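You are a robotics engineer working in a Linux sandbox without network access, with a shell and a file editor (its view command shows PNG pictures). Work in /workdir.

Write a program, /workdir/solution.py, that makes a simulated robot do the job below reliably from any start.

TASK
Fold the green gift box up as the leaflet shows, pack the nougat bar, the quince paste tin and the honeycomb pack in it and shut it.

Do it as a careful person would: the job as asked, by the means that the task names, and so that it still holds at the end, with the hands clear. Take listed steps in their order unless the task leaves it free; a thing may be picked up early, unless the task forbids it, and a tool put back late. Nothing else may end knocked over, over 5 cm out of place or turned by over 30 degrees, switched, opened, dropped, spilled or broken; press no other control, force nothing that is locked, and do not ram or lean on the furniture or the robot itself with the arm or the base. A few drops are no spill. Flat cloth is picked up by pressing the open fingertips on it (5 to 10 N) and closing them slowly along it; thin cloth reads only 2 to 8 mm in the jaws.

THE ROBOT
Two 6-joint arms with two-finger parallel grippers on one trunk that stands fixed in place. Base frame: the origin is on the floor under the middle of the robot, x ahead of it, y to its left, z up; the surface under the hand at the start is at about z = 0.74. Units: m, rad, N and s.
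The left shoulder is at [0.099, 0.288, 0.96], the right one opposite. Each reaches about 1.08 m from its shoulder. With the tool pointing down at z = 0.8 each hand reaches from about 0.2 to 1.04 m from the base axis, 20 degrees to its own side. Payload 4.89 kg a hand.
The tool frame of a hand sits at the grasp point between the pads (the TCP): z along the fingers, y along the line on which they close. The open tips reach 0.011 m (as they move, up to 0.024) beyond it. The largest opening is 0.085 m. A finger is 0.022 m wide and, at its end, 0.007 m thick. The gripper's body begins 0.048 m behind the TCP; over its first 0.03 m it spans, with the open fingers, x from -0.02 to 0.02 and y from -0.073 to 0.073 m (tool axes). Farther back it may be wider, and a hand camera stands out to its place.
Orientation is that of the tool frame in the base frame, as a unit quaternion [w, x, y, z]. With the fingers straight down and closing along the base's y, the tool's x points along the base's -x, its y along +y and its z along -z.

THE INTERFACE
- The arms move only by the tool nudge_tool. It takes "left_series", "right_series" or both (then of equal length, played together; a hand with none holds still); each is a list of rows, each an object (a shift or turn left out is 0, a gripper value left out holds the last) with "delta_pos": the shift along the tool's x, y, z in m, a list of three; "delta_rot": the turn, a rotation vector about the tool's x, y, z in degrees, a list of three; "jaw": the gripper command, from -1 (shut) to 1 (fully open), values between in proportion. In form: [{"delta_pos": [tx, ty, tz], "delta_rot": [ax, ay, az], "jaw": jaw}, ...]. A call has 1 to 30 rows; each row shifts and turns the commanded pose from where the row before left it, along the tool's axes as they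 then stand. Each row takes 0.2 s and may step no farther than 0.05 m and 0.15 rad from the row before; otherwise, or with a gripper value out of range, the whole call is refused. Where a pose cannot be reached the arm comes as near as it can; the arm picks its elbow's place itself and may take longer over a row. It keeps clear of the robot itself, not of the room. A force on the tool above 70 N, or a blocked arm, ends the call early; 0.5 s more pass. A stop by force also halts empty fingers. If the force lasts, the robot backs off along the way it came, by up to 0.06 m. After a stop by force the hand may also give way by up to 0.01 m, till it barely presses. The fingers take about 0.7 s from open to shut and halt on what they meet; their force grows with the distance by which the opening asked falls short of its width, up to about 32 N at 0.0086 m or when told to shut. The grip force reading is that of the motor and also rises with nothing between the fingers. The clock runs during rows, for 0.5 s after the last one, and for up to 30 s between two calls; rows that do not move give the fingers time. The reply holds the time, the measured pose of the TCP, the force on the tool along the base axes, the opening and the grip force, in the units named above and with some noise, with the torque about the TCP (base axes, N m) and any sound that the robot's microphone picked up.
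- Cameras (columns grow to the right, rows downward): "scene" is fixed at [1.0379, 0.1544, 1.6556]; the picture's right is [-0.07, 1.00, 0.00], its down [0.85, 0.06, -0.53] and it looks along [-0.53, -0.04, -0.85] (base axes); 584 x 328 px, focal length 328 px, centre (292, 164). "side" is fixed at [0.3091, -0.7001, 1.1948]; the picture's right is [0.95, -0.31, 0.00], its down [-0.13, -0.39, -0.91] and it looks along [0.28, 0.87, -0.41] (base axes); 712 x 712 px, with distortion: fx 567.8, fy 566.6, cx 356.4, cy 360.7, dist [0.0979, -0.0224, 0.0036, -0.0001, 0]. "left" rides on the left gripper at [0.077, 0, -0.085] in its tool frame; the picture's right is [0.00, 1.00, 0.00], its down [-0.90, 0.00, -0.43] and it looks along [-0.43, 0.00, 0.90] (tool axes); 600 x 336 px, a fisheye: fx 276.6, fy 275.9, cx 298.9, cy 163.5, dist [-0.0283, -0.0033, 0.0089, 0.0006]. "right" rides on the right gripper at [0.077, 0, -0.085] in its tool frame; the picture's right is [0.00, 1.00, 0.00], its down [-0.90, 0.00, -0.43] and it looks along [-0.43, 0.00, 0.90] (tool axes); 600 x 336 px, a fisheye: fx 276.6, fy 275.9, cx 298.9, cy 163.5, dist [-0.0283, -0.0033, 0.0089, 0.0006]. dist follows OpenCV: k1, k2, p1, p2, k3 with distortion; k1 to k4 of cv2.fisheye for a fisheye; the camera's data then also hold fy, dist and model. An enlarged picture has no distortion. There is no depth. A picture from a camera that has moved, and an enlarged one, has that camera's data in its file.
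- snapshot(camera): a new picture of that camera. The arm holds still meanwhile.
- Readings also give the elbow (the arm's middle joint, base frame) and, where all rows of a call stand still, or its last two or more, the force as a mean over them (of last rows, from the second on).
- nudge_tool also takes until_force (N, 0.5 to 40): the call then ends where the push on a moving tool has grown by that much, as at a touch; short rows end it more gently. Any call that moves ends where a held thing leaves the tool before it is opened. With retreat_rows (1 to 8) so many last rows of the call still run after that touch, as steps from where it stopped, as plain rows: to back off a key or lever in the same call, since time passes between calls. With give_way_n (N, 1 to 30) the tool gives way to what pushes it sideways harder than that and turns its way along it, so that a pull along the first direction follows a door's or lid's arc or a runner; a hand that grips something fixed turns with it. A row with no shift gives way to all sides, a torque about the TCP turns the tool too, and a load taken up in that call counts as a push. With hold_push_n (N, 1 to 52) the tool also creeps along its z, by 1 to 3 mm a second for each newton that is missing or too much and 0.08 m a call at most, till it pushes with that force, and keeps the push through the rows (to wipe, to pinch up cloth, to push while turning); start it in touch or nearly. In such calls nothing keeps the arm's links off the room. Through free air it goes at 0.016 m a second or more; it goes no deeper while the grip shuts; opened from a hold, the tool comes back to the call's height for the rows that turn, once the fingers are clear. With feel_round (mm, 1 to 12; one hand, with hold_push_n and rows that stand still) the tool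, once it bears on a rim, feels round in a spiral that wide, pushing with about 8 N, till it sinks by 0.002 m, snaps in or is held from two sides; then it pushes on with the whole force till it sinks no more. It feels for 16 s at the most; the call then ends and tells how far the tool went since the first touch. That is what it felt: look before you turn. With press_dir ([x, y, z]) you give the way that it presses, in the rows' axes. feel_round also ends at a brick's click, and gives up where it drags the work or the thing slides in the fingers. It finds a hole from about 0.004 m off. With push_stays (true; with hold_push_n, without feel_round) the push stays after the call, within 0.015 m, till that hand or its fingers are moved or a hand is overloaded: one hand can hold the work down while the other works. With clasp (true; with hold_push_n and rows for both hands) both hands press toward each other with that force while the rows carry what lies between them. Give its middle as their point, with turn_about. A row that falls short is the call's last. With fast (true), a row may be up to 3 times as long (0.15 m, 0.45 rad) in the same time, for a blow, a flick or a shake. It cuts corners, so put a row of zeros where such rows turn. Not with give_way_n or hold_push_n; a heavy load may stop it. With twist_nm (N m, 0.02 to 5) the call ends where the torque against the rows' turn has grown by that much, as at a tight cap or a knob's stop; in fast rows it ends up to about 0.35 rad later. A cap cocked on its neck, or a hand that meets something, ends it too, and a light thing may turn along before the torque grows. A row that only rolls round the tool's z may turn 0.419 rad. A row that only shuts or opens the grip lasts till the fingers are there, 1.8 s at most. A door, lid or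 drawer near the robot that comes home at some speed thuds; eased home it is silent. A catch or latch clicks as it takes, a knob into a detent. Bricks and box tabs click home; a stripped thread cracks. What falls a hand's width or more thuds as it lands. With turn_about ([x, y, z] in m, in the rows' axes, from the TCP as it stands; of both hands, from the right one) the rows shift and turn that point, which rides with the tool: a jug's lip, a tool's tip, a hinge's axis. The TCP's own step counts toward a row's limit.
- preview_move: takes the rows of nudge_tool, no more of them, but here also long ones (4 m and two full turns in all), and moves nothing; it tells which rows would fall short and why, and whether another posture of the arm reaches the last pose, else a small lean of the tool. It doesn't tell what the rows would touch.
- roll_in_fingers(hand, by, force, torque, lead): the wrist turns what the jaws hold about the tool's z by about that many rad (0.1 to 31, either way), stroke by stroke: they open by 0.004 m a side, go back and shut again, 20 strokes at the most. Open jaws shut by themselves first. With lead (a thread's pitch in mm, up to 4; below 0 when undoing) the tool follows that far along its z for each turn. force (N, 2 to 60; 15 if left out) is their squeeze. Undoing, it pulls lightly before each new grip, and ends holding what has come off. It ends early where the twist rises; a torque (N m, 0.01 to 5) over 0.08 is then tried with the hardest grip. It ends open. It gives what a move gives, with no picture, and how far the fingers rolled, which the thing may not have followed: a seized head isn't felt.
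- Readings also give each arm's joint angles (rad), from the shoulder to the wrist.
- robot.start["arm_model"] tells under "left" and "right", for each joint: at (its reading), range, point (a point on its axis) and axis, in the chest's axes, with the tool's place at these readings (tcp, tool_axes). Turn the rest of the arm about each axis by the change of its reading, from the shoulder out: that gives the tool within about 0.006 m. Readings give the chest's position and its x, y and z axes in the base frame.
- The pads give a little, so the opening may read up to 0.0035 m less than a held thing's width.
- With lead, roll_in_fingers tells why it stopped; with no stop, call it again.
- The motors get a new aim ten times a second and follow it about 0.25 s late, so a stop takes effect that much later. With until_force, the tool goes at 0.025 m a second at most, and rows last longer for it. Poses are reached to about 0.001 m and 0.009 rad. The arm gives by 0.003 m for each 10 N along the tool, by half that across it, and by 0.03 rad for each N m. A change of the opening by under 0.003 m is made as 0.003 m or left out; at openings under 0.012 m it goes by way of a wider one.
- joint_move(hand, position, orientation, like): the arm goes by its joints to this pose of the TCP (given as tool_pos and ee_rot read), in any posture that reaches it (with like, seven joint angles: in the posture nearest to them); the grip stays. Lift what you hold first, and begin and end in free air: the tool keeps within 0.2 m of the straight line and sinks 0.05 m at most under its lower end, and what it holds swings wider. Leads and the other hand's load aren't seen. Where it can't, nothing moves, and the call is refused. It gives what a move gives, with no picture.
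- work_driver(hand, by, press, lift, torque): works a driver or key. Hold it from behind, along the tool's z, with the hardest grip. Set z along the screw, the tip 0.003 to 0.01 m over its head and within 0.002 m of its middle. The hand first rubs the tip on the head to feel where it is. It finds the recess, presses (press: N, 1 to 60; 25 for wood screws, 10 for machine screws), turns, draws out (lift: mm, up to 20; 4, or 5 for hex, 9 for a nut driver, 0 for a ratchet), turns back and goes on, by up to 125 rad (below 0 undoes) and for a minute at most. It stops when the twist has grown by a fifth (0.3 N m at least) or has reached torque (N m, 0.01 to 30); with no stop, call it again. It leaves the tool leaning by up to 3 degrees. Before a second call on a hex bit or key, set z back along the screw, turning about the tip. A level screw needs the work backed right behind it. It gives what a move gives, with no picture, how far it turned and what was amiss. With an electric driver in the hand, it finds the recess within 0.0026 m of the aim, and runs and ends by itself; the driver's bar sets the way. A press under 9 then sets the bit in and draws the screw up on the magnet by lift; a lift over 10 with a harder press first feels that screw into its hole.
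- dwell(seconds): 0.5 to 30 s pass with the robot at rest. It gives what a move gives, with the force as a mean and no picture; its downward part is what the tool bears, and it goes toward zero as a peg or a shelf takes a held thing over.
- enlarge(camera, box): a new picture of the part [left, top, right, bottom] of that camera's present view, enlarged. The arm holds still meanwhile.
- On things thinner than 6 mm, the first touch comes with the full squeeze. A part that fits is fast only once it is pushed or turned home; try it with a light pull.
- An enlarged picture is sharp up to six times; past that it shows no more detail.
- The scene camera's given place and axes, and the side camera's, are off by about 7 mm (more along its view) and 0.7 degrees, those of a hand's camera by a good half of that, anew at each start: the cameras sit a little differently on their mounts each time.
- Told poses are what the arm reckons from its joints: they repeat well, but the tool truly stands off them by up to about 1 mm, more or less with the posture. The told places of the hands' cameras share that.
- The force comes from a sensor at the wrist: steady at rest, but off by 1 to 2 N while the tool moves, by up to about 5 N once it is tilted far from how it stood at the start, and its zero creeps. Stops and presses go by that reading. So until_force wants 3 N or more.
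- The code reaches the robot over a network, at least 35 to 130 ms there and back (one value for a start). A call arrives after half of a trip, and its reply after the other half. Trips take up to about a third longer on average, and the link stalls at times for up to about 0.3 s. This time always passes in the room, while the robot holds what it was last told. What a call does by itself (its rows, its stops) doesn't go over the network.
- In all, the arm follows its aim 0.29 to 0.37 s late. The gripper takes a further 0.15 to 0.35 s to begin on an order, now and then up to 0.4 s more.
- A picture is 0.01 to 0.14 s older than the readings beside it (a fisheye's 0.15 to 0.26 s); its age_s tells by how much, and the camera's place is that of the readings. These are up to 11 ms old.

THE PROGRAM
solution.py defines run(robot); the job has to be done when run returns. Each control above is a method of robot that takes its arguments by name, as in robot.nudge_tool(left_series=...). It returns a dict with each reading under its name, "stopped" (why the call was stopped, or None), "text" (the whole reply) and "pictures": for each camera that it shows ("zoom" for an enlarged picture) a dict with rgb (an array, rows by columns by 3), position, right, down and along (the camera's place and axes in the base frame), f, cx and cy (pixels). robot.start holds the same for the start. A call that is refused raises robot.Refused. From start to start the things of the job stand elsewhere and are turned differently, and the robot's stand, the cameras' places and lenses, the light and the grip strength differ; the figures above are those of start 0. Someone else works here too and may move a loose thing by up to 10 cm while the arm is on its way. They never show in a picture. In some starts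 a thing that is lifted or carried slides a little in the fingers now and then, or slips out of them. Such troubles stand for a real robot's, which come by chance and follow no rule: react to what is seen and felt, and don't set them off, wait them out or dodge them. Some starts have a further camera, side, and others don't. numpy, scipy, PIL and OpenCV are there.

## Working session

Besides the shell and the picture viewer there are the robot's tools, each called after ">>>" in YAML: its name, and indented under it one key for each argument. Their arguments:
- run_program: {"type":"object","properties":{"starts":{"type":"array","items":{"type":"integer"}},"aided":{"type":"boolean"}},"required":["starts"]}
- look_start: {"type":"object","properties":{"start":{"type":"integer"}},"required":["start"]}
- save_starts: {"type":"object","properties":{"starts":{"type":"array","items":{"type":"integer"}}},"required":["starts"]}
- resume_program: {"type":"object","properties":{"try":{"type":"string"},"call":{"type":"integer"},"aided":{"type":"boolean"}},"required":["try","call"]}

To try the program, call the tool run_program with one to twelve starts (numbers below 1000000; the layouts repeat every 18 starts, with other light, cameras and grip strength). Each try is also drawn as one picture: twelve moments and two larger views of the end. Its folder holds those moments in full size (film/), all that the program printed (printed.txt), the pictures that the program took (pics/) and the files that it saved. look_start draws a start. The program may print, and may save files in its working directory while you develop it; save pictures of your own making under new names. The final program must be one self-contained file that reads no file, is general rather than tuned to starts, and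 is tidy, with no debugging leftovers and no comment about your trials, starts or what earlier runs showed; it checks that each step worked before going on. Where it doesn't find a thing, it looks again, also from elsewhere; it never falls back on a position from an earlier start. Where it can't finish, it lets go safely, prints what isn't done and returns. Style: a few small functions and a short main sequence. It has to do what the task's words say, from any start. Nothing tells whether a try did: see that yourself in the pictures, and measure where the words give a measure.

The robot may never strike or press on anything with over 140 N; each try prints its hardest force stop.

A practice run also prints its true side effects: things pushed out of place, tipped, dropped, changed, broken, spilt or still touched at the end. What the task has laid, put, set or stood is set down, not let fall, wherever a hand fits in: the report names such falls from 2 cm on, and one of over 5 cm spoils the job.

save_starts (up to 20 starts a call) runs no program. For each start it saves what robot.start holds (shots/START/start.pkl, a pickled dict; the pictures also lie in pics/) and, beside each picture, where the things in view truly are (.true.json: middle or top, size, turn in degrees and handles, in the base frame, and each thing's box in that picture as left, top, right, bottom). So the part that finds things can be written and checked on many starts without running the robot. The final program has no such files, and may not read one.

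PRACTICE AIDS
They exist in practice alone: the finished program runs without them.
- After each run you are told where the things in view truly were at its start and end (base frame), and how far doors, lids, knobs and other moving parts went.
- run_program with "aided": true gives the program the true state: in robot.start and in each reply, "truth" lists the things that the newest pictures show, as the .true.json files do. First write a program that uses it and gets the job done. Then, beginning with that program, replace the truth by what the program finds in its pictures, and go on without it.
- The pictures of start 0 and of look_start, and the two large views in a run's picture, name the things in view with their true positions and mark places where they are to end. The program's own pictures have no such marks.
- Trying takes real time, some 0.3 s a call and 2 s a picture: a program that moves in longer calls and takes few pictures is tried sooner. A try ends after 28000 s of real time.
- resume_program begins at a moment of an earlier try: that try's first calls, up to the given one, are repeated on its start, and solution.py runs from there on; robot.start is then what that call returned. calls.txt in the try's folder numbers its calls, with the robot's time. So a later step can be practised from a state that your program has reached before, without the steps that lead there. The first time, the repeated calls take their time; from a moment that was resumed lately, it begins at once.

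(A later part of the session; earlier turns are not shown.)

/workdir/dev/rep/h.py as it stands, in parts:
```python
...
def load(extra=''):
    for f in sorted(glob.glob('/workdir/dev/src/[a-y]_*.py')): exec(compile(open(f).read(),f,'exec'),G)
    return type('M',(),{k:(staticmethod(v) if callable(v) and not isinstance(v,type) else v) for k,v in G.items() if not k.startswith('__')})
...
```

```bash
cd /workdir && cat dev/src/c_fold.py dev/src/d_place.py dev/roll.py dev/e7.py dev/dbg.py dev/mk.sh
```

```text
CARD, WALL = 3.0, 65.0
HALF_X, HALF_Y = 66.5, 108.3              # from the middle of the base to its creases
ROLL_Y, FLAP_Y = 175.0, 243.0             # the side flap's top fold and its edge, lying flat
PAD = 10.8                                # half the width of a finger


def hold(arms, hand, box, x, y, lean=(0, 0), spin=0, via=(), force=22, others=None):
    """Pins the card to the table with one hand; gives the pose at which it touches."""
    touch = box.pose(x, y, CARD + 6 * sin(np.hypot(*lean)), lean, spin)
    arms.go({hand: [*via, raised(touch, 10)], **(others or {})})
    arms.go({hand: [touch, pressing(touch, force)]}, step=10)
    return touch


def swing(hinge, angle, radius, behind, sense):
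    """Distance and height of a point `behind` a flap that points along `sense` when flat."""
    return (hinge + sense * (radius * cos(angle) + behind * sin(angle)),
            CARD / 2 + radius * sin(angle) - behind * cos(angle))


def behind_flap(box, hinge, length, angle, lean, y, out=0.0):
    """The right hand's fingers, leaning toward the robot, behind the edge of a flap that points that way."""
    edge = np.array(swing(hinge, angle, length + out, CARD / 2, -1))
    slope = max(angle, 90 - lean)
    x, z = edge - 14 * np.array([-cos(slope), sin(slope)]) - np.interp(angle, [40, 70], [10, 7]) * np.array([cos(lean), sin(lean)])
    return box.pose(x, y, z, (-lean, 0), 90)


def start_back_crease(arms, box):
    """With the back wall pinned, lifts all that lies before it by the overhanging front edge."""
    def pusher(angle, out=0):
        return behind_flap(box, HALF_X, 2 * HALF_X + WALL, angle, 34, -55, out)

    touch = hold(arms, LEFT, box, 92, 30, (12, 15), via=[box.pose(92, 30, 110, (12, 15))],
                 others={RIGHT: [raised(pusher(0, 18), 110), pusher(-2, 18)]})
    arms.go({RIGHT: [pusher(-2), pusher(0), pusher(4)] + [pusher(a) for a in (12, 23, 34, 45, 56, 68)]}, step=25)
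    dbg('lifted')
    arms.go({RIGHT: [pusher(a) for a in (56, 44, 32, 22)]})
    touch = box.pose(28, 50, CARD + 2, (10, 18))
    arms.go({LEFT: [raised(arms.aim[LEFT], 20), raised(touch, 35)]})
    arms.go({LEFT: [raised(touch, 18), raised(touch, 5)], RIGHT: [pusher(6, 2), pusher(-2, 6)]}, step=25)
    arms.go({LEFT: [touch, pressing(touch, 30)], RIGHT: [pusher(-2, 12), pusher(-2, 18)]}, step=10)
    dbg('held')


def raise_front_wall(arms, box):
    def pusher(angle, out=0):
        return behind_flap(box, -HALF_X, WALL, angle, np.interp(angle, [80, 170], [34, 12]), -45, out)

    arms.go({RIGHT: [pusher(-5, 18), pusher(-5)]}, step=30)
    arms.go({RIGHT: [pusher(a) for a in np.linspace(0, 164, 14)]}, step=16)
    arms.wait(4)
    dbg('over')
    arms.go({RIGHT: [pusher(a) for a in np.linspace(150, 75, 5)] + [pusher(65, 35)]}, step=25)
    dbg('released')


def raise_back_wall(arms, box):
    def lever(angle, y=-73):
        x, z = swing(HALF_X, angle, 212, np.interp(angle, [0, 90, 130], [36, 16, 12]), 1)
        return box.pose(x, y, max(z, 12), (0, -np.interp(angle, [30, 90, 130], [52, 42, 25])))

    def on_wall(angle, radius, behind=9):
        x, z = swing(HALF_X, angle, radius, behind, 1)
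        return box.pose(x, -45, z, (15, -12))

    hold(arms, LEFT, box, -15, 160, (0, 42), force=26,
         via=[raised(arms.aim[LEFT], 25), box.pose(15, 110, 35, (8, 30)), box.pose(0, 160, 30, (5, 38))],
         others={RIGHT: [raised(arms.aim[RIGHT], 60), box.pose(-60, -230, 130, (-10, -30), 45), box.pose(200, -240, 100, (0, -45))]})
    arms.go({RIGHT: [lever(12, -150), lever(12)]})
    dbg('under')
    arms.go({RIGHT: [lever(a) for a in range(20, 131, 10)] + [on_wall(132, 130), on_wall(132, 54)]}, step=40)
    dbg('on wall')
    arms.go({RIGHT: [on_wall(a, 54, 6) for a in (140, 148, 156, 162)]}, step=8)
    arms.wait(4)
    dbg('over')
    arms.go({RIGHT: [on_wall(a, r) for a, r in ((150, 54), (135, 60), (130, 120))] + [lever(a) for a in range(120, 69, -10)] + [lever(65, -150), box.pose(130, -230, 150, (0, -35))]}, step=35)
    dbg('released')


def fold_ear(arms, box, side, end):
    """The hand of that side sweeps the ear at that end round till it nearly lies against its wall."""
    def at(x, y, lean_x=-12, lean_y=30, z=12):
        return box.pose(end * x, side * y, z, (end * lean_x, side * lean_y))

    def behind(angle, radius):
        away = 14
        return at(HALF_X - radius * sin(angle) + away * cos(angle), 105 + radius * cos(angle) + away * sin(angle),
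                  np.interp(angle, [0, 60, 150], [2, -6, -10]), np.interp(angle, [0, 90], [40, 47 if end > 0 else 35]))

    arms.go({side: [at(80, 240, 0, 35, 90), at(118, 200, 0, 38, 14), at(115, 150, 2, 40)]})
    arms.go({side: [behind(a, 45) for a in range(0, 151, 15)] + [behind(156, 45)]}, step=14)
    arms.wait(3)
    dbg('ear')
    arms.go({side: [behind(a, 45) for a in (135, 110, 85)] + [at(20, 150, -5, 40, 14), at(20, 200, 0, 35, 70)]}, step=25)
    dbg('released')


def take_over(arms, hand, box):
    """This hand pins the base while the other one leaves it."""
    lean = (-8, hand * 8)
    arms.go({hand: [raised(arms.aim[hand], max(0, 110 - box.local(arms.aim[hand].tip)[2])), box.pose(-15, hand * 190, 120, lean)],
             -hand: [raised(arms.aim[-hand], 110)]})
    return hold(arms, hand, box, -5, hand * 25, lean, via=[box.pose(-15, hand * 25, 110, lean)],
                others={-hand: [box.pose(-15, -hand * 210, 120, (-8, -hand * 15))]})


def lift_side_flap(arms, box, side):
    """Bites on the edge of the flat side flap and bends its end up, so that a finger gets under it."""
    def lifter(angle, bite):
        y, z = swing(ROLL_Y, angle, FLAP_Y - ROLL_Y - bite, CARD / 2, 1)
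        return box.pose(-5, side * (y + PAD), z, spin=-90 * side)

    arms.go({side: [raised(lifter(0, -10), 70), raised(lifter(0, -10), 8)]})
    arms.go({side: [lifter(0, -10), lifter(0, 0), lifter(0, 4.5)]}, step=5)
    dbg('bite')
    arms.go({side: [lifter(a, 4.5) for a in (3, 8, 15, 25, 35, 45, 60)]}, step=12)
    dbg('lifted')
    arms.go({side: [lifter(58, -25)]})


def roll_side_wall(arms, box, side):
    def at(y, z, lean, gap=0):
        return box.pose(-5, side * y, z, (0, side * lean), 0, gap, -side if gap else 0)

    arms.go({side: [at(275, 45, 45), at(262, 12, 45)]})
    dbg('rest')
    arms.go({side: [at(*p) for p in ((232, 14, 45), (212, 45, 45), (190, 75, 45), (160, 98, 45), (120, 110, 42))]}, step=20)
    dbg('upright')
    arms.go({side: [at(*p) for p in ((92, 120, 40), (66, 112, 35))]}, step=14)
    dbg('bent')
    arms.go({side: [at(64, 112, 35, g) for g in (17, 34, 50, 66)]})
    dbg('open')
    arms.go({side: [at(*p) for p in ((57, 93, 28, 61), (57, 74, 20, 55))]}, step=8)
    dbg('level')
    arms.go({side: [at(*p) for p in ((65, 52, 8, 43.5), (82, 37, 0, 26))]}, step=8)
    dbg('down')
    shut = box.pose(-5, side * 104.9, 34)
    arms.go({side: [shut._replace(gap=14), shut, shut]}, step=4)
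    dbg('shut')
    for depth in (3, 6, 9, 12):
        arms.go({side: [raised(shut, -depth)]})
        dbg(f'pressed {depth} gap {arms.pose(side).gap:.1f}')
    arms.go({side: [raised(shut._replace(gap=30), -8)] * 2 + [raised(shut._replace(gap=30), 70)]})
    dbg('released')
THICK = 18.0
PIVOT, SWEEP = 30.0, 305.0                # the blank is turned about this x, within this radius


def over(good, height, gap):
    """The hand astride a good's short side."""
    return good.pose(0, 0, height, spin=wrap(good.yaw, 180) - good.yaw, gap=gap)


def take(arms, hand, good, width):
    arms.go({hand: [over(good, 60, width + 20), over(good, 25, width + 20)]})
    arms.go({hand: [over(good, 3, width + 20)] + [over(good, 3, width - SQUEEZE)] * 2}, step=12)
    dbg(f'taken {arms.pose(hand).gap:.1f} {arms.read(hand, "gripper_force"):.1f}')


def park(arms, hand, good, width, place):
    take(arms, hand, good, width)
    gap = arms.aim[hand].gap
    arms.go({hand: [over(good, 28, gap), over(place, 28, gap), over(place, 8, gap)]}, step=30)
    dbg(f'carried {arms.pose(hand).gap:.1f}')
    arms.go({hand: [over(place, 3.5, gap)] + [over(place, 3.5, width + 16)] * 2 + [over(place, 90, width + 16)]}, step=30)


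def slide_blank(arms, box, goal, force=20, radius=100, **options):
    """Two fingertips carry the flat blank to the goal, which is turned by 60 degrees at the most."""
    angle = wrap(goal.yaw - box.yaw)
    start, end = box.world([PIVOT, 0, 0]), goal.world([PIVOT, 0, 0])

    def touch(hand, share):
        frame = Frame(*(start + share * (end - start)), angle * (share - 0.5))
        return frame.pose(0, hand * radius, CARD + 1, (0, hand * 10))

    shares = np.linspace(0, 1, 2 + int(abs(angle) / 8))
    arms.go({hand: [raised(touch(hand, 0), 60), raised(touch(hand, 0), 8)] for hand in NAME})
    arms.go({hand: [touch(hand, 0), pressing(touch(hand, 0), force)] for hand in NAME}, step=10)
    dbg('pressed')
    arms.move({hand: [pressing(touch(hand, share), force) for share in shares[1:]] for hand in NAME}, step=STEP, **options)
    dbg(f'slid to {goal.origin} {goal.yaw:.0f}')
    arms.go({hand: [raised(touch(hand, 1), 40)] for hand in NAME})
def roll2(arms, box, side, kind):
    def at(y, z, lean, gap=0):
        return box.pose(-5, side * y, z, (0, side * lean), 0, gap, -side if gap else 0)
    arms.go({side: [at(275, 45, 45), at(262, 12, 45)] + [at(*p) for p in ((232, 14, 45), (212, 45, 45), (190, 75, 45), (160, 98, 45), (120, 110, 42))]}, step=20)
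    dbg('upright')
    if kind == 0:
        arms.go({side: [at(*p) for p in ((92, 120, 40), (66, 112, 35))] + [at(64, 112, 35, g) for g in (17, 34, 50, 66)]}, step=14)
        dbg('open')
        arms.go({side: [at(*p) for p in ((57, 93, 28, 61), (57, 74, 20, 55))]}, step=8)
    else:
        arms.go({side: [at(*p) for p in ((112, 92, 42), (102, 85, 42))]}, step=8)
        for p in ((93, 78, 40), (85, 68, 32), (81, 57, 22), (83, 48, 12)):
            arms.go({side: [at(*p)]}, step=4); dbg(f'iron {p}')
        arms.wait(2)
        arms.go({side: [at(*p) for p in ((72, 60, 10), (64, 80, 10), (70, 92, 8))]}, step=8); dbg('back')
        arms.go({side: [at(68, 92, 8, g) for g in (18, 36, 54, 72)]}); dbg('open')
        arms.go({side: [at(*p) for p in ((62, 80, 12, 72), (56, 68, 15, 56))]}, step=6)
    dbg('level')
    arms.go({side: [at(65, 52, 8, 43.5)]}, step=8); dbg('120')
    arms.go({side: [at(82, 37, 0, 26)]}, step=8); dbg('150')
    shut = box.pose(-5, side * 104.9, 34)
    arms.go({side: [shut._replace(gap=20), shut._replace(gap=14), shut, shut]}, step=4)
    dbg(f'shut gap {arms.pose(side).gap:.1f}')
    for depth in (4, 8, 14):
        arms.go({side: [raised(shut, -depth)]}, step=3)
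        dbg(f'pressed {depth} gap {arms.pose(side).gap:.1f}')
    arms.go({side: [raised(shut._replace(gap=30), -14)] * 2}); dbg('opened')
    arms.go({side: [raised(shut._replace(gap=30), 80)]})
    dbg('released')
dbg=real_dbg
SQUEEZE=3; STEP=15
W={'nougat bar':52,'quince paste tin':55,'honeycomb pack':55}
def tgood(arms,n,T):
    t=T[n]; return Frame(t['centre'][0]*1000,t['centre'][1]*1000,740,t['yaw'])
def position(arms,xe,var):
    global SQUEEZE,STEP
    T=things(arms); box=tbox(arms); SQUEEZE=[2,4,10][var]; STEP=[15,6,15][var]
    P=box.world([PIVOT,0,0]); G={n:tgood(arms,n,T) for n in W}
    for n in sorted(W,key=lambda n:-abs(G[n].origin[1])):
        g=G[n]; hand=1 if g.origin[1]>0 else -1; y=hand*max(440,hand*P[1]+360)
        if hand*(g.origin[1]-y)>20: continue
        S=[Frame(xe+x,y,740) for x in(100,170,240,310,380)]
        S=[s for s in S if all(np.linalg.norm(s.origin-G[k].origin)>130 for k in W if k!=n)]
        s=min(S,key=lambda s:np.linalg.norm(s.origin-g.origin))
        arms.go({hand:[over(g,150,W[n]+20)]}); park(arms,hand,g,W[n],s); G[n]=s; print(n,s.origin,things(arms).get(n,{}).get('centre'),things(arms).get(n,{}).get('yaw'))
    for k in range(4):
        box=tbox(arms); yaw=wrap(box.yaw)
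        if abs(yaw)<3 and abs(box.origin[0]-xe-100)<8 and abs(box.origin[1])<20: break
        n=np.ceil(abs(yaw)/60); to=yaw*(1-1/n) if n else 0
        goal=Frame(xe+(130 if n<2 else 160),0,740,to).moved(-PIVOT)
        if var==2: slide_blank(arms,box,goal,12,hold_push_n=12)
        else: slide_blank(arms,box,goal,[22,12][var])
    dbg('placed')
def run(robot):
    arms=Arms(robot); ARMS.append(arms); B=lambda:tbox(arms); L,R=LEFT,RIGHT
    dbg('start'); yaw=wrap(B().yaw)
    if abs(yaw)>20:
        k={-117:(2,0),57:(9,1),-69:(4,2)}[round(yaw)]
        return position(arms,XE[k[0]],k[1])
    start_back_crease(arms,B()); raise_front_wall(arms,B()); raise_back_wall(arms,B())
    take_over(arms,R,B()); fold_ear(arms,B(),L,-1); fold_ear(arms,B(),L,1)
    take_over(arms,L,B()); fold_ear(arms,B(),R,-1); fold_ear(arms,B(),R,1)
    zoom(arms,B().world([0,-60,40]),150,'side')
    lift_side_flap(arms,B(),R); roll2(arms,B(),R,0); zoom(arms,B().world([0,-60,40]),150,'side'); print(arms.reply['text'])
np.set_printoptions(precision=1, suppress=True, linewidth=200)
XE=[350,490,410,430,460,390,540,410,400,400,510,510,530,550,490,450,400,390]
ARMS=[]
def things(arms): return {t['name'].replace('green gift box ','').replace('green gift box','box'):t for t in arms.reply.get('truth',[])}
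def tbox(arms):
    t=things(arms)['box']; return Frame(t['centre'][0]*1000,t['centre'][1]*1000,740,t['yaw']+90)
def angle_of(arms,n): return things(arms).get(n,{}).get('now',np.nan)
def real_dbg(tag):
    arms=ARMS[0]; T=things(arms); ab=lambda n:''.join(w[0] for w in n.split()).upper() if ' ' in n else n
    snd=re.findall(r'[^.\n]*(?:click|thud|crack|sound|heard)[^.\n]*',arms.heard); arms.heard=''
    print(f"[{arms.reply['t']:.0f}s] {tag} |",' '.join(f"{ab(n)}={t['now']:.0f}" for n,t in sorted(T.items()) if 'now' in t and abs(t['now'])>0.6),'|',*([T['box']['centre'],T['box']['yaw']+90,T['box']['tilt']] if 'box' in T else []),'L',arms.force(LEFT),'R',arms.force(RIGHT),*snd)
def zoom(arms,P,half=170,cam=None):
    pics=arms.robot.start.get('pictures',{}) or ZP
    for cam in ([cam] if cam else ['side','scene']):
        pic=pics.get(cam)
        if pic is None: continue
        Q=(np.array(P)/1000-pic['position'])@np.column_stack([pic['right'],pic['down'],pic['along']])
        u,v=pic['cx']+pic['f']*Q[0]/Q[2],pic['cy']+pic['f']*Q[1]/Q[2]; w=pic['f']*half/1000/Q[2]; H,W=pic['rgb'].shape[:2]
        arms.robot.enlarge(camera=cam,box=[int(max(0,u-w)),int(max(0,v-w)),int(min(W,u+w)),int(min(H,v+w))])
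ZP={}
#!/bin/bash
cd /workdir; cat "$@" > solution.py
```

```bash
cd /workdir && cat dev/sim.py && cat dev/rep/h.py dev/rep/t4.py dev/rep/t5.py
```

```text
"""Local replica: floating compliant 2F-85 grippers + creased blank."""
import mujoco, numpy as np, pickle, json, cv2, copy
from scipy.spatial.transform import Rotation as Rot
TZ=0.74
def q2R(q): return Rot.from_quat([q[1],q[2],q[3],q[0]]).as_matrix()
def R2q(R): x,y,z,w=Rot.from_matrix(R).as_quat(); return np.array([w,x,y,z])
def S(*v): return ' '.join('%.6g'%x for x in np.ravel(v))
def mm(*v): return S(np.ravel(v)/1000)
def rect(x0,x1,y0,y1): return [(x0,y0),(x1,y0),(x1,y1),(x0,y1)]
def panels():
    P=[('box',None,None,None,rect(-66.5,66.5,-108.3,108.3),0)]
    P.append(('front wall','box',(-66.5,0),(0,1,0),rect(-130.5,-66.5,-105,105),210))
    P.append(('back wall','box',(66.5,0),(0,-1,0),rect(66.5,131.5,-105,105),210))
    P.append(('lid','back wall',(131.5,0),(0,-1,0),rect(131.5,261.3,-97.4,97.4),195))
    arc=[(297.5+22*np.sin(a),70+22*np.cos(a)) for a in np.linspace(0,np.pi/2,4)]
    P.append(('tuck flap','lid',(261.3,0),(0,-1,0),[(261.3,92)]+arc+[(x,-y) for x,y in arc[::-1]]+[(261.3,-92)],184))
    for n,s in(('left',1),('right',-1)):
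        f=lambda L,sx=1:[(sx*x,s*y) for x,y in L]
        ear=[(69.95,105),(130,105),(126,141),(113,166.5),(72,166.5),(69.95,163.5)]
        P.append((n+' front ear','front wall',(-100,s*105),(s,0,0),f(ear,-1),61))
        P.append((n+' back ear','back wall',(100,s*105),(s,0,0),f(ear),61))
        P.append((n+' outer wall','box',(0,s*108.3),(s,0,0),f(rect(-68,68,108.3,173.3)),136))
        P.append((n+' wall top',n+' outer wall',(0,s*173.3),(s,0,0),f(rect(-64,64,173.3,180.1)),142))
        P.append((n+' inner wall',n+' wall top',(0,s*180.1),(s,0,0),f([(-64,180.1),(64,180.1),(61,243.0),(-61,243.0)]),128))
        P.append((n+' lid wing','lid',(195,s*97.4),(s,0,0),f([(134,97.4),(136,108),(143,120),(160,137),(200,152.5),(235,152.5),(255,97.4)]),121))
    return P
PAN=panels()
GOODS={'nougat bar':((150,52,18),'.7 .1 .12',0.15),'quince paste tin':((95,55,18),'.85 .7 .15',0.11),'honeycomb pack':((85,55,18),'.9 .9 .88',0.09)}
def box_xml(c,yaw,mu):
    meshes=[]
    def body(name):
        n,par,piv,ax,poly,L=[p for p in PAN if p[0]==name][0]; poly=np.array(poly,float)
        o=np.array(piv if piv else (0,0),float)
        pp=[p for p in PAN if p[0]==par]; po=np.array(pp[0][2] if pp and pp[0][2] else (0,0),float)
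        area=abs(np.sum(poly[:,0]*np.roll(poly[:,1],1)-poly[:,1]*np.roll(poly[:,0],1)))/2e6
        if par is None: x=f'<body name="{n}" pos="{S(c[0],c[1],TZ+.0015)}" euler="0 0 {np.radians(yaw)}"><freejoint name="box"/>'
        else: x=f'<body name="{n}" pos="{mm(*(o-po),0)}"><joint name="{n}" axis="{S(ax)}" damping="{0.003*L/100}" armature="2e-5" stiffness="1" frictionloss="{0.021*L/210}" solimpfriction=".995 .999 .001" solreffriction=".004 1" range="-1.6 {2.85 if n[-4:]=="wall" and "inner" not in n else 2.7}"/>'
        q=poly-o; col={'box':'.25 .55 .35'}.get(n,'.45 .75 .4' if 'ear' in n or 'wing' in n or 'tuck' in n else '.2 .6 .55' if 'inner' in n else '.3 .62 .4')
        a=f'name="{n}" class="card" rgba="{col} 1" mass="{area*0.48}" friction="{mu}"'
        if len(q)==4 and 'inner' not in n: x+=f'<geom {a} type="box" pos="{mm(*q.mean(0),0)}" size="{mm(*np.ptp(q,axis=0)/2,1.5)}"/>'
        else:
            meshes.append(f'<mesh name="{n}" vertex="{mm([[*v,z] for v in q for z in(-1.5,1.5)])}"/>'); x+=f'<geom {a} type="mesh" mesh="{n}"/>'
        return x+''.join(body(p[0]) for p in PAN if p[1]==n)+'</body>'
    return body('box'),''.join(meshes)
def bar(name,a,b,hx,ht):
    a,b=np.array(a,float),np.array(b,float); d=b-a
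    return f'<geom name="{name}" class="grip" type="box" pos="{mm(0,*(a+b)/2)}" size="{mm(hx,ht,np.linalg.norm(d)/2)}" euler="{-np.arctan2(d[0],d[1])} 0 0"/>'
def grip_xml(h):
    def finger(s,q):
        n=f'{h}_{s}'
        return f'''<body quat="{q}" gravcomp="1"><body name="{n}_driver" pos="0 .0306 .0549" gravcomp="1"><joint name="{n}_d" axis="1 0 0" range="0 .9" armature=".005" damping=".1" solimplimit=".95 .99 .001" solreflimit=".005 1"/>{bar(n+'_driver',(0,0),(34,-6),9,7)}
<body name="{n}_coupler" pos="0 .0315 -.0061" gravcomp="1"><joint name="{n}_c" axis="1 0 0" range="-1.57 0" armature=".001" solimplimit=".95 .99 .001" solreflimit=".005 1"/>{bar(n+'_coupler',(0,-3),(6.5,53),9,5.5)}</body></body>
<body name="{n}_spring" pos="0 .0132 .0609" gravcomp="1"><joint name="{n}_s" axis="1 0 0" range="-.2967 .9" armature=".001" stiffness=".05" springref="2.62" damping=".00125"/>{bar(n+'_link',(-3,-3),(40,47.5),19.5,6)}
<body name="{n}_follower" pos="0 .055 .0375" gravcomp="1"><joint name="{n}_f" axis="1 0 0" pos="0 -.018 .0065" range="-.8727 .8727" armature=".001"/>{bar(n+'_knuckle',(4,-3),(-21,9),13.5,6)}
<geom name="{n}_bracket" class="grip" type="mesh" mesh="bracket"/>
<geom name="{n}_pad" class="grip" type="box" size=".0108 .0035 .01875" pos="0 -.022 .03227" rgba=".1 .1 .1 1"/></body></body></body>'''
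    b=-0.1393
    return f'''<body name="{h}_car" gravcomp="1"><freejoint name="{h}_car"/><inertial pos="0 0 0" mass="1e5" diaginertia="1e4 1e4 1e4"/>
<body name="{h}_tool" gravcomp="1"><inertial pos="0 0 0" mass="2" diaginertia=".02 .02 .02"/>
<joint name="{h}_x" type="slide" axis="1 0 0" stiffness="5500" damping="150"/><joint type="slide" axis="0 1 0" stiffness="5500" damping="150"/><joint type="slide" axis="0 0 1" stiffness="2700" damping="110"/>
<joint axis="1 0 0" stiffness="33" damping="1.5"/><joint axis="0 1 0" stiffness="33" damping="1.5"/><joint axis="0 0 1" stiffness="33" damping="1.5"/>
<body gravcomp="1"><geom name="{h}_body" class="grip" type="cylinder" size=".0375 .022" pos="0 0 -.122"/><geom name="{h}_palm" class="grip" type="box" size=".030 .037 .018" pos="0 0 -.082"/>
<geom name="{h}_wrist" class="grip" type="cylinder" size=".042 .075" pos="0 0 -.22" rgba=".6 .62 .66 1"/>
<geom name="{h}_cam" class="grip" type="box" size=".017 .019 .016" pos=".083 0 -.098" euler="0 -.445 0" rgba=".3 .3 .45 1"/><geom name="{h}_stalk" class="grip" type="capsule" size=".008" fromto=".08 0 -.105 .035 0 -.14"/>
<geom name="{h}_back" class="grip" type="box" size=".012 .016 .02" pos="-.051 0 -.095"/></body>
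<body pos="0 0 {b}" gravcomp="1">{finger('p','1 0 0 0')}{finger('m','0 0 0 1')}</body></body></body>'''
def build(lay,mu):
    bx,meshes=box_xml(lay['c'],lay['yaw'],mu)
    pad=[[x,y,z] for x in(-10.8,10.8) for y,z in((-25.5,13.5),(-18.5,13.5),(-18.5,48),(-20.3,51),(-25.5,51))]
    br=[[x,y,z] for x in(-7.5,7.5) for y,z in((-19,45),(-14.5,40),(-12.5,14),(-8,6),(-22,6))]
    g=''.join(f'<body name="{n}" pos="{S(*lay["goods"][n][:2],TZ+.009)}" euler="0 0 {np.radians(lay["goods"][n][2])}"><freejoint/><geom name="{n}" class="card" type="box" size="{mm(np.array(s)/2)}" rgba="{c} 1" mass="{m}" friction=".35"/></body>' for n,(s,c,m) in GOODS.items())
    eq=''.join(f'<connect anchor="0 0 0" body1="{h}_{s}_follower" body2="{h}_{s}_coupler" solimp=".95 .99 .001" solref=".005 1"/>' for h in('left','right') for s in'pm')
    eq+=''.join(f'<joint joint1="{h}_p_d" joint2="{h}_m_d" solimp=".95 .99 .001" solref=".005 1"/>' for h in('left','right'))
    eq+=''.join(f'<connect name="lock_{h}" site1="{h}_tab" site2="{h}_slot" active="false" solref=".01 1" solimp=".99 .999 .001"/>' for h in('left','right'))
    for h,s in(('left',1),('right',-1)):
        bx=bx.replace(f'<geom name="{h} inner wall"',f'<site name="{h}_tab" pos="{mm(0,s*63.4,0)}"/><geom name="{h} inner wall"').replace('<geom name="box"',f'<site name="{h}_slot" pos="{mm(0,s*101.5,1.6)}"/><geom name="box"')
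    xe=lay['xe']
    return f'''<mujoco><compiler angle="radian" autolimits="true"/><option timestep=".001" integrator="implicitfast" cone="elliptic" impratio="10"/>
<default><geom solref=".004 1" solimp=".97 .997 .0005"/><default class="card"><geom contype="1" conaffinity="7"/></default><default class="grip"><geom friction=".6" mass=".02" rgba=".25 .25 .27 1" contype="2" conaffinity="5"/></default></default>
<asset>{meshes}<mesh name="pad" vertex="{mm(pad)}"/><mesh name="bracket" vertex="{mm(br)}"/></asset>
<worldbody><geom name="table" type="box" pos="{xe+.4} 0 {TZ-.015}" size=".4 .7 .015" rgba=".6 .45 .3 1" friction=".35" contype="4" conaffinity="3"/><geom name="floor" type="plane" size="3 3 1" rgba=".75 .75 .75 1" contype="4" conaffinity="3"/>
<geom name="leaflet" type="box" pos="{lay.get("leaf",xe+.6)} 0 {TZ+.125}" size=".003 .22 .135" euler="0 .3 0" rgba=".9 .9 .95 1" contype="4" conaffinity="3"/>
<geom name="stand" type="box" pos=".06 0 .77" size=".11 .55 .03" rgba=".2 .2 .25 1" contype="4" conaffinity="3"/>
{bx}{g}{grip_xml('left').replace('class="grip"','class="grip" contype="10" conaffinity="21"')}{grip_xml('right').replace('class="grip"','class="grip" contype="18" conaffinity="13"')}</worldbody>
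<contact><pair geom1="left_p_pad" geom2="left_m_pad" solref=".004 1" solimp=".99 .999 .0005"/><pair geom1="right_p_pad" geom2="right_m_pad" solref=".004 1" solimp=".99 .999 .0005"/></contact><equality>{eq}</equality><actuator>{''.join(f'<position name="{h}_{s}" joint="{h}_{s}_d" kp="20" kv="1" forcerange="-1.5 1.5"/>' for h in('left','right') for s in 'pm')}</actuator></mujoco>'''
XE=[.35,.49,.41,.43,.46,.39,.54,.41,.40,.40,.51,.51,.53,.55,.49,.45,.40,.39]
def layout(s):
    T={}
    import glob
    for f in glob.glob(f'/workdir/shots/{s}/pics/*.true.json'):
        for t in json.load(open(f))['things']: T[t['name']]=t
    c=T['green gift box']['centre']
    return dict(c=c[:2],yaw=(T['green gift box']['yaw']+270)%360-180,leaf=max(XE[s]+.6,c[0]+.42),xe=XE[s],goods={n:(*T[n]['centre'][:2],T[n]['yaw']) for n in GOODS},start=s)
class Arm:
    def __init__(s,m):
        k=[0,1,3,4,5,6]; s.q0=np.array(m['at'])[k]; s.rng=np.array(m['range'])[k]; s.pt=np.array(m['point'])[k]+[0,0,.96]; s.ax=np.array(m['axis'])[k]
        s.ax/=np.linalg.norm(s.ax,axis=1)[:,None]; s.tcp=np.array(m['tcp'])+[0,0,.96]; s.R0=Rot.from_matrix(np.array(m['tool_axes']).T).as_matrix(); s.q=s.q0.copy()
    def fk(s,q):
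        R=np.eye(3); t=np.zeros(3); pts=[]; axs=[]
        for p,a,d in zip(s.pt,s.ax,q-s.q0):
            pts.append(R@p+t); axs.append(R@a); Q=cv2.Rodrigues(a*d)[0]; t=R@(p-Q@p)+t; R=R@Q
        return R@s.tcp+t,R@s.R0,np.array(pts),np.array(axs)
    def ik(s,p,R,q=None):
        q=(s.q if q is None else q).copy()
        for i in range(25):
            P,Q,pts,axs=s.fk(q); e=np.r_[p-P,cv2.Rodrigues(R@Q.T)[0].ravel()*.3]
            if np.abs(e).max()<2e-4: break
            J=np.vstack([np.cross(axs,P-pts).T,axs.T*.3]); dq=J.T@np.linalg.solve(J@J.T+1e-4*np.eye(6),e)
            q=np.clip(q+dq*min(1,.3/np.abs(dq).max()),s.rng[:,0],s.rng[:,1])
        return q,np.linalg.norm(e)
    def caps(s,q):
        P,R,p,a=s.fk(q); w3=P-R[:,2]*.242; sh=p[0]+a[1]*((p[1]-p[0])@a[1])*-1
        return [('upper',sh,p[2]+(sh-p[0]),.055),('fore',p[2],p[3],.045),('w1',p[3],p[4],.05),('w2',p[4],w3,.048),('w3',w3+R[:,2]*-.02,P-R[:,2]*.10,.043)]
def segd(a,b,c,d):
    t=np.linspace(0,1,9)[:,None]; A=a+(b-a)*t; u=d-c; k=np.clip((A-c)@u/(u@u),0,1)[:,None]
    return np.linalg.norm(A-c-k*u,axis=1).min()
class Refused(Exception): pass
H=('left','right')
class Robot:
    Refused=Refused
    def __init__(s,lay,mu=.35,scale=1.,back=1.,noise=0.,seed=0):
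        s.lay=lay; s.m=m=mujoco.MjModel.from_xml_string(build(lay,mu)); s.d=d=mujoco.MjData(m); s.rng=np.random.default_rng(seed); s.noise=noise
        st=pickle.load(open(f'/workdir/shots/{lay["start"]}/start.pkl','rb')); s.arm={h:Arm(st['arm_model'][h]) for h in H}; s.st={k:st[k] for k in('arm_model','chest position','chest axes')}
        s.cmd={h:(np.array(st[h+'_tool_pos']),q2R(st[h+'_ee_rot'])) for h in H}; s.jaw={h:1. for h in H}; s.drv={h:0. for h in H}
        s.hn=[p[0] for p in PAN[1:]]; s.hj=np.array([m.joint(n).id for n in s.hn]); s.hq=m.jnt_qposadr[s.hj]; s.hL=np.array([p[5] for p in PAN[1:]])/210*scale; s.hmax=np.zeros(len(s.hn)); s.back=back; s.ref=np.zeros(len(s.hn))
        s.car={h:(m.joint(h+'_car').qposadr[0],m.joint(h+'_car').dofadr[0]) for h in H}; s.tq={h:m.joint(h+'_x').qposadr[0] for h in H}
        s.aim={h:(s.cmd[h][0].copy(),s.cmd[h][1].copy()) for h in H}
        for h in H: a=s.car[h][0]; d.qpos[a:a+7]=np.r_[s.cmd[h][0],R2q(s.cmd[h][1])]
        s.gn=[m.geom(i).name for i in range(m.ngeom)]; s.touch={}; s.warn={}; s.frames=[]; s.film=None; s.trace=None; s.sounds=[]; s.calls=0; s.npic=0; s.lockF=8.
        s.crease(); s.advance(.1); s.start=s.reply(); s.start.update(s.st)
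    def crease(s):
        th=np.degrees(s.d.qpos[s.hq]); s.hmax=a=np.maximum(s.hmax,th); on=np.clip((a-12)/16,0,1); f=(.39*th+.0005*th*th)*on*s.back
        s.ref=np.maximum(s.ref,f); s.ref+=np.maximum(0,f+.11*th*on-s.ref)*.01/3.6
        T=np.interp(a,[0,14,30,180],[.309,.309,.225,.215])*s.hL; span=np.maximum(a-(.39*a+.0005*a*a)*on*s.back,14*(a<14)+.1)
        k=T/np.radians(span); k=k*np.minimum(1,span/np.maximum(np.abs(th-s.ref),1e-6))
        s.m.jnt_stiffness[s.hj]=k; s.m.qpos_spring[s.hq]=np.radians(s.ref)
        s.d.xfrc_applied[:]=0
        for h in H:
            e=s.m.equality('lock_'+h).id; v=s.d.site(h+'_tab').xpos-s.d.site(h+'_slot').xpos; n=np.linalg.norm(v)
            if not s.d.eq_active[e] and n<.002 and s.d.time>.05: s.d.eq_active[e]=1; s.sounds.append('click')
    def advance(s,T,until=None):
        """aim follows cmd linearly over T"""
        d=s.d; n=max(1,int(round(T/.01))); a0=dict(s.aim)
        vel={h:((s.cmd[h][0]-a0[h][0])/(n*.01),cv2.Rodrigues(a0[h][1].T@s.cmd[h][1])[0].ravel()/(n*.01)) for h in H}
        qs={h:R2q(a0[h][1]) for h in H}; stop=None
        for i in range(n):
            for j,h in enumerate(H):
                a,b=s.car[h]; q=qs[h].copy(); mujoco.mju_quatIntegrate(q,vel[h][1],i*.01)
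                d.qpos[a:a+3]=a0[h][0]+vel[h][0]*i*.01; d.qpos[a+3:a+7]=q; d.qvel[b:b+3]=vel[h][0]; d.qvel[b+3:b+6]=vel[h][1]
                w=(s.jaw[h]+1)/2*.0853; tgt=.86 if s.jaw[h]<=-.999 else np.arcsin(.0370/.0575)-np.arcsin((w/2-.00565)/.0575)
                now=d.qpos[s.m.joint(h+'_p_d').qposadr[0]]; s.drv[h]=np.clip(s.drv[h]+np.clip(tgt-s.drv[h],-.0115,.0115),now-.25,now+.25); d.ctrl[2*j:2*j+2]=s.drv[h]
            mujoco.mj_step(s.m,d,10); s.crease()
            if i%4==0: s.contacts()
            if s.trace: s.trace()
            if s.film and d.time>=s.film[0]: s.film[0]+=s.film[1]; s.shot()
            if i%2==0:
                for h in H:
                    F=s.force(h,vel[h][0])
                    if np.linalg.norm(F)>70: stop='force'
                    if until and np.linalg.norm(vel[h][0])>1e-5 and -(F-until[1][h])@vel[h][0]/np.linalg.norm(vel[h][0])>until[0]: stop='touch'
                if stop: break
        f=(i+1)*.01
        for h in H: s.aim[h]=(a0[h][0]+vel[h][0]*f,a0[h][1]@cv2.Rodrigues(vel[h][1]*f)[0])
        if stop: s.cmd=dict(s.aim); s.contacts()
        return stop
    def force(s,h,v=None):
        d=s.d; F=np.zeros(3); f=np.zeros(6); own=s.m.body(h+'_car').id; root=s.m.body_rootid[s.m.geom_bodyid]
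        if d.ncon:
            g=d.contact.geom; r=root[g]==own
            for i in np.nonzero(r[:,0]!=r[:,1])[0]:
                mujoco.mj_contactForce(s.m,d,i,f); w=d.contact.frame[i].reshape(3,3).T@f[:3]; F+=w if r[i,1] else -w
        return F
    def contacts(s):
        d=s.d; f=np.zeros(6); acc={}
        for i,(a,b) in enumerate(d.contact.geom):
            A,B=s.gn[a],s.gn[b]
            if '_' not in A: A,B=B,A
            if '_' in A or 'leaflet' in(A,B) or (A in GOODS)!=(B in GOODS) and 'table' not in(A,B):
                mujoco.mj_contactForce(s.m,d,i,f)
                k=(A.replace('_p_','_').replace('_m_','_'),B); acc[k]=acc.get(k,0)+f[0]
        for k,v in acc.items():
            if v>.05 and k[0][:5]!=k[1][:5] or v>.05 and '_' not in k[1]: s.touch[k]=max(s.touch.get(k,0),v)
    near={}; nearlim=.008
    def clearance(s):
        m,d=s.m,s.d; G=[i for i,n in enumerate(s.gn) if '_' in n and not n.endswith(('pad','bracket'))]; O=[i for i,n in enumerate(s.gn) if n!='floor']
        D=np.linalg.norm(d.geom_xpos[G][:,None]-d.geom_xpos[O][None],axis=2)-m.geom_rbound[G][:,None]-m.geom_rbound[O][None]
        for i,j in zip(*np.nonzero(D<.02)):
            A,B=s.gn[G[i]],s.gn[O[j]]
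            if '_' in B and (A[:5]==B[:5] or A[0]=='r'): continue
            v=mujoco.mj_geomDistance(m,d,G[i],O[j],.02,None)
            if v!=0 and v<s.nearlim*(2 if '_' in B else 1): k=(A.replace('_p_','_').replace('_m_','_'),B); s.near={**s.near,k:min(s.near.get(k,1),v)}
    def check_arms(s):
        s.clearance()
        C={}
        for h in H:
            A=s.arm[h]; A.q,e=A.ik(*s.cmd[h]); C[h]=A.caps(A.q)
            if e>.002: s.warn['reach '+h]=(round(e,3),s.cmd[h][0].round(3).tolist(),A.q.round(2).tolist())
            if abs(np.sin(A.q[4]))<.25: s.warn['singular '+h]=A.q.round(2).tolist()
            for n,a,b,r in C[h][1:4]:
                for p in(a,b):
                    if p[2]-r<TZ+.02 and p[0]+r>s.lay['xe'] or p[2]-r<.82 and p[0]-r<.18: s.warn[f'low {h} {n}']=p.round(3).tolist()
                    if p[0]+r>s.lay['xe']+.52+(p[2]-r-TZ)*.3 and p[2]-r<TZ+.28 and abs(p[1])-r<.25: s.warn[f'leaflet {h} {n}']=p.round(3).tolist()
            for n,a,b,r in C[h][3:]:
                for n2,a2,b2,r2 in C[h][:1+(n=='w3')]:
                    if segd(a,b,a2,b2)-r-r2<.01: s.warn[f'self {h} {n} {n2}']=A.q.round(2).tolist()
        for n,a,b,r in C['left']:
            for n2,a2,b2,r2 in C['right']:
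                g=segd(a,b,a2,b2)-r-r2
                if g<.03: s.warn[f'arms {n}-{n2}']=min(round(g,3),s.warn.get(f'arms {n}-{n2}',1))
    def width(s,h):
        f=lambda k:s.d.body(f'{h}_{k}_follower').xpos+s.d.body(f'{h}_{k}_follower').xmat.reshape(3,3)@[0,-.0255,.032]
        return float((f('p')-f('m'))@s.d.body(h+'_tool').xmat.reshape(3,3)[:,1])
    def angles(s): return dict(zip(s.hn,np.degrees(s.d.qpos[s.hq])))
    def truth(s):
        T=[]
        for n in['box']+list(GOODS):
            b=s.d.body(n); R=b.xmat.reshape(3,3); yaw=np.degrees(np.arctan2(R[1,0],R[0,0]))
            T.append(dict(name='green gift box' if n=='box' else n,centre=b.xpos.round(4).tolist(),yaw=round(yaw-90*(n=='box'),1),tilt=round(np.degrees(np.arccos(min(1,R[2,2]))),1)))
        return T+[dict(name='green gift box '+n,now=a) for n,a in s.angles().items()]
    def reply(s,stop=None):
        r=dict(t=round(s.d.time,2),stopped=stop,text=' '.join(s.sounds),pictures={},truth=s.truth()); s.sounds=[]; s.calls+=1
        for h in H:
            b=s.d.body(h+'_tool'); F=s.force(h)+s.noise*s.rng.normal(size=3)
            r.update({h+'_tool_pos':b.xpos.round(4).tolist(),h+'_ee_rot':b.xquat.round(4).tolist(),h+'_force':F.round(1).tolist(),h+'_mean force':F.round(2).tolist(),h+'_width':round(s.width(h),4),h+'_joint angles':np.insert(s.arm[h].q,2,0).tolist(),h+'_torque':[0,0,0],h+'_gripper_force':0})
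        return r
    def nudge_tool(s,left_series=None,right_series=None,until_force=None,fast=False):
        ser={h:v for h,v in zip(H,(left_series,right_series)) if v}; n={len(v) for v in ser.values()}
        if len(n)!=1 or max(n)>30: raise Refused('rows')
        for v in ser.values():
            for r in v:
                dr=np.radians(r.get('delta_rot',[0,0,0])); k=3 if fast else 1
                if np.linalg.norm(r.get('delta_pos',[0]))>.05*k or np.linalg.norm(dr)>(.15*k if np.abs(dr[:2]).max()>1e-6 else .419) or abs(r.get('jaw',0))>1: raise Refused(f'row {r}')
        until=(until_force,{h:s.force(h) for h in H}) if until_force else None; stop=None
        for i in range(max(n)):
            T=.2
            for h,v in ser.items():
                r=v[i]; p,R=s.cmd[h]; dp=np.array(r.get('delta_pos',[0,0,0.]),float); dr=np.radians(np.array(r.get('delta_rot',[0,0,0.]),float))
                s.cmd[h]=(p+R@dp,R@cv2.Rodrigues(dr)[0])
                if 'jaw' in r:
                    if not dp.any() and not dr.any() and r['jaw']!=s.jaw[h]: T=max(T,.25+abs(r['jaw']-s.jaw[h])*.35)
                    s.jaw[h]=r['jaw']
                if until: T=max(T,np.linalg.norm(dp)/.025)
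            s.check_arms(); stop=s.advance(T,until)
            if stop: break
        s.advance(.5); return s.reply(stop)
    def save(s,name,arms,extra=None):
        pickle.dump(dict(qpos=s.d.qpos.copy(),qvel=s.d.qvel.copy(),time=s.d.time,eq=s.d.eq_active.copy(),ctrl=s.d.ctrl.copy(),q={h:s.arm[h].q for h in H},own={k:getattr(s,k) for k in('hmax','ref','cmd','aim','jaw','drv')},aim={h:tuple(p) for h,p in arms.aim.items()},extra=extra),open(f'/tmp/{name}.pkl','wb'))
    def restore(s,name,arms,Pose):
        o=pickle.load(open(f'/tmp/{name}.pkl','rb')); s.d.qpos[:]=o['qpos']; s.d.qvel[:]=o['qvel']; s.d.time=o['time']; s.d.eq_active[:]=o['eq']; s.d.ctrl[:]=o['ctrl']; s.__dict__.update(o['own'])
        for h in H: s.arm[h].q=o['q'][h]
        mujoco.mj_forward(s.m,s.d); s.crease(); s.advance(.01); arms.aim={h:Pose(*p) for h,p in o['aim'].items()}; arms.reply=s.reply(); return o['extra']
    def dwell(s,seconds): s.advance(seconds); return s.reply()
    def snapshot(s,camera): s.npic+=1; return s.reply()
    def enlarge(s,camera,box): s.npic+=1; return s.reply()
    def render(s,eye,at,W=320,Hh=240,fov=40):
        eye,at=np.array(eye,float),np.array(at,float); z=at-eye; z/=np.linalg.norm(z); x=np.cross(z,[0,0,1] if abs(z[2])<.999 else[1,0,0]); x/=np.linalg.norm(x); y=np.cross(z,x)
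        f=W/2/np.tan(np.radians(fov/2)); u,v=np.meshgrid(np.arange(W)-W/2,np.arange(Hh)-Hh/2); V=(u[...,None]*x+v[...,None]*y)/f+z; V/=np.linalg.norm(V,axis=2)[...,None]
        n=W*Hh; g=np.zeros(n,np.int32); dist=np.zeros(n); N=np.zeros(3*n)
        mujoco.mj_multiRay(s.m,s.d,eye,V.ravel(),None,True,s.m.body('world').id-1,g,dist,N,n,10)
        N=N.reshape(-1,3); c=s.m.geom_rgba[g,:3]*(.62+.38*(N@[-.35,.45,.82]))[:,None]; c[g<0]=1
        im=(np.clip(c,0,1)*255).astype(np.uint8).reshape(Hh,W,3); G=g.reshape(Hh,W); D=dist.reshape(Hh,W); e=np.zeros((Hh,W),bool)
        e[1:]|=G[1:]!=G[:-1]; e[:,1:]|=G[:,1:]!=G[:,:-1]; im[e]=(im[e]*.55).astype(np.uint8)
        return im[:,:,::-1].copy()
    view=[(-.45,-.5,.42)]
    def shot(s,tag=''):
        c=s.d.body('box').xpos+[0,0,.06]
        for v in s.view:
            im=s.render(c+v[:3],c+(v[3:6] if len(v)>3 else(0,0,0)),fov=v[6] if len(v)>6 else 42); cv2.putText(im,f'{s.d.time:.1f} {tag}',(3,12),0,.42,(0,0,200),1); s.frames.append(im)
    def sheet(s,path='/workdir/pics/rep.png',cols=5):
        F=s.frames+[np.zeros_like(s.frames[0])]*(-len(s.frames)%cols)
        cv2.imwrite(path,np.vstack([np.hstack(F[i:i+cols]) for i in range(0,len(F),cols)]))
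    def status(s,tag=''):
        ab=lambda n:''.join(w[0] for w in n.split()).upper() if ' ' in n else n; T=s.truth()[0]
        print(f'[{s.d.time:.0f}s] {tag} |',' '.join(f'{ab(n)}={a:.0f}' for n,a in s.angles().items() if abs(a)>.6),'| box',T['centre'],round(T['yaw']+90,1),T['tilt'],*[f'LOCK{h[0]}' for h in H if s.d.eq_active[s.m.equality('lock_'+h).id]])
        if s.touch: print('     touch:',', '.join(f"{a.replace('left','L').replace('right','R')}~{ab(b) if '_' not in b else b} {v:.1f}" for (a,b),v in s.touch.items()))
        N={k:v for k,v in s.near.items() if k not in s.touch}; s.near={}
        if N: print('     near:',', '.join(f"{a.replace('left','L').replace('right','R')}~{ab(b) if '_' not in b else b} {v*1000:.0f}" for (a,b),v in N.items()))
        if s.warn: print('     WARN',s.warn)
        s.touch={}; s.warn={}
if __name__=='__main__':
    import time
    t=time.time(); r=Robot(layout(0)); print(time.time()-t)
    for j in(1,0,-.5,-1):
        t=time.time(); o=r.nudge_tool(left_series=[{'jaw':j}]); b=r.d.body('left_p_follower'); tip=b.xpos+b.xmat.reshape(3,3)@[0,-.0255,.051]
        print(j,o['left_width'],o['left_tool_pos'][2]-tip[2],o['t'],time.time()-t)
    t=time.time(); r.view=[(-.45,-.5,.62),(-.3,.35,.25,.15,.35,.28,40)]; r.shot(); print(time.time()-t); r.nudge_tool(left_series=[{'jaw':1}]); r.shot(); r.status(); r.sheet(cols=4)
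import sys,glob,pickle,time,numpy as np; sys.path.insert(0,'/workdir/dev')
import sim
np.set_printoptions(precision=1,suppress=True,linewidth=200)
G={}
def load(extra=''):
    for f in sorted(glob.glob('/workdir/dev/src/[a-y]_*.py')): exec(compile(open(f).read(),f,'exec'),G)
    return type('M',(),{k:(staticmethod(v) if callable(v) and not isinstance(v,type) else v) for k,v in G.items() if not k.startswith('__')})
def world(xe=.45,off=85,y=0.02,yaw=0,start=0,shots=True,view=None,**kw):
    lay=dict(c=(xe+off/1000,y),yaw=yaw,xe=xe,start=start,goods={'nougat bar':(xe+.25,-.5,20),'quince paste tin':(xe+.1,.5,40),'honeycomb pack':(xe+.25,.5,0)})
    r=sim.Robot(lay,**kw)
    if view: r.view=view
    r.quiet=False
    def dbg(tag,*a):
        if r.quiet: return
        r.status(tag)
        if shots: r.shot(tag)
    G['dbg']=dbg
    return r,G['Arms'](r)
def true_box(r):
    t=r.truth()[0]; return G['Frame'](t['centre'][0]*1000,t['centre'][1]*1000,740,t['yaw']+90)
from h import *
xe=float(sys.argv[1]); a,b=map(int,sys.argv[2:4]); V=eval(sys.argv[4]) if len(sys.argv)>4 else [(-.35,-.55,.45,.0,0,.02,40)]
M=load(); r,arms=world(xe=xe,off=94,view=V); B=lambda:true_box(r); L,R=1,-1
S=[lambda:(M.start_back_crease(arms,B()),M.raise_front_wall(arms,B())),
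   lambda:M.raise_back_wall(arms,B()),
   lambda:(M.take_over(arms,R,B()),M.fold_ear(arms,B(),L,-1),M.fold_ear(arms,B(),L,1)),
   lambda:(M.take_over(arms,L,B()),M.fold_ear(arms,B(),R,-1),M.fold_ear(arms,B(),R,1)),
   lambda:(M.lift_side_flap(arms,B(),R),M.roll_side_wall(arms,B(),R)),
   lambda:(M.take_over(arms,R,B()),M.lift_side_flap(arms,B(),L),M.roll_side_wall(arms,B(),L))]
if a: r.restore(f'c{xe}_{a}',arms,M.Pose)
if len(sys.argv)>5: r.film=[r.d.time+float(sys.argv[5]),float(sys.argv[6])]
try:
    for k in range(a,b): S[k](); r.save(f'c{xe}_{k+1}',arms)
finally: r.status('end'); r.shot('end'); r.sheet(cols=5)
from h import *
M=load(); exec(open('/workdir/dev/roll.py').read(),G); r,arms=world(xe=.45,off=94,view=[(-.4,-.10,.05,0,-.10,0,30)]); B=lambda:true_box(r); L,R=1,-1
r.restore('c0.45_4',arms,M.Pose); r.quiet=True; M.lift_side_flap(arms,B(),R); r.quiet=False
try: G['roll2'](arms,B(),R,int(sys.argv[1]))
finally: r.sheet(cols=6)
```

```bash
cd /workdir && cat runs/010_start11/printed.txt | tail -32; tail -25 runs/010_start11/calls.txt | cut -c1-200; ls runs/010_start11/pics; python3 -c "
import pickle,json
s=json.load(open('shots/11/pics/000_scene.true.json')) if False else None
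"; ls shots/11 shots/11/pics
```

```text
[147s] OFF right[ 0.3 -0.7  7.4]t: 146.7
left_tool_pos: [0.6183, -0.0221, 0.7675]
left_ee_rot: [0.067, 0.019, 0.995, -0.071]
left_force: [-2.3, 5.9, 19.2]
left_mean force: [-2.25, 6.14, 19.14]
left_torque: [0.21, 0.19, -0.04]
left_width: 0.0
left_gripper_force: 13.4
left_joint angles: [0.456, 0.742, 0.0, 1.649, 2.573, 1.501, 0.426 | BW=76 FW=83 LBE=86 LFE=87 RBE=85 RFE=88 RIW=88 ROW=68 RWT=9 | [0.626, -0.048, 0.741] -2.0 0 L [-2.2  6.1 19.1] R [-0.1 -1.3  4.6]
[147s] opened | BW=76 FW=83 LBE=86 LFE=87 RBE=85 RFE=88 RIW=88 ROW=68 RWT=9 | [0.626, -0.048, 0.741] -2.0 0 L [-2.2  6.1 19.1] R [-0.1 -1.3  4.6]
[148s] SLID | BW=76 FW=83 LBE=86 LFE=87 RBE=85 RFE=88 RIW=56 ROW=60 RWT=4 | [0.626, -0.049, 0.741] -2.0 0 L [-1.5  0.8  4.6] R [-0.4  0.  -0.3]
[149s] released | BW=76 FW=83 LBE=86 LFE=87 RBE=85 RFE=88 RIW=55 ROW=57 RWT=4 | [0.626, -0.049, 0.741] -2.0 0 L [-0.4 -0.3  2.5] R [-0.5  0.5 -0.6]
t: 149.3
left_tool_pos: [0.6182, -0.0223, 0.768]
left_ee_rot: [0.066, 0.018, 0.995, -0.071]
left_force: [-0.4, -0.3, 2.5]
left_torque: [0.08, 0.0, 0.01]
left_width: 0.0
left_gripper_force: 18.6
left_joint angles: [0.456, 0.74, 0.0, 1.651, 2.573, 1.497, 0.426]
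left_elbow: [0.314, 0.288, 1.2738]
right_tool_pos: [0.6179, -0.1548, 0.8774]
right_ee_rot: [0.003, 0.016, 1.0, 0.001]
right_force: [-0.5, 0.5, -0.6]
right_torque: [-0.12, -0.06, -0.01]
right_width: 0.0304
right_gripper_force: 0.0
right_joint angles: [0.225, 0.44, 0.0, 1.744, 2.19, 1.569, 0.257]
right_elbow: [0.235, -0.3729, 1.3442]
right joints allow a turn about the tool's z of: [2.793, -3.316]
chest position: [0.0002, 0.0, 0.9601]
chest axes: [[1.0, 0.0, 0.0], [0.0, 1.0, 0.0], [0.0, 0.0, 1.0]]
34 94.3 s nudge_tool
35 97.9 s dwell
36 100.5 s nudge_tool
37 102.8 s nudge_tool
38 106.4 s nudge_tool
39 110.0 s dwell
40 112.5 s nudge_tool
41 112.7 s enlarge
42 116.3 s nudge_tool
43 118.0 s nudge_tool
44 120.4 s nudge_tool
45 121.4 s nudge_tool
46 127.3 s nudge_tool
47 130.7 s nudge_tool
48 132.2 s nudge_tool
49 133.4 s nudge_tool
50 134.6 s nudge_tool
51 136.3 s nudge_tool
52 137.4 s nudge_tool
53 138.6 s nudge_tool
54 139.8 s nudge_tool
55 146.7 s nudge_tool
56 148.2 s nudge_tool
57 149.3 s nudge_tool
58 149.4 s enlarge
000_left.json
000_left.png
000_right.json
000_right.png
000_scene.json
000_scene.png
000_side.json
000_side.png
058_zoom.json
058_zoom.png
079_zoom.json
079_zoom.png
shots/11:
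pics
start.pkl

shots/11/pics:
000_left.json
000_left.png
000_left.true.json
000_right.json
000_right.png
000_right.true.json
000_scene.json
000_scene.png
000_scene.true.json
000_side.json
000_side.png
000_side.true.json
```

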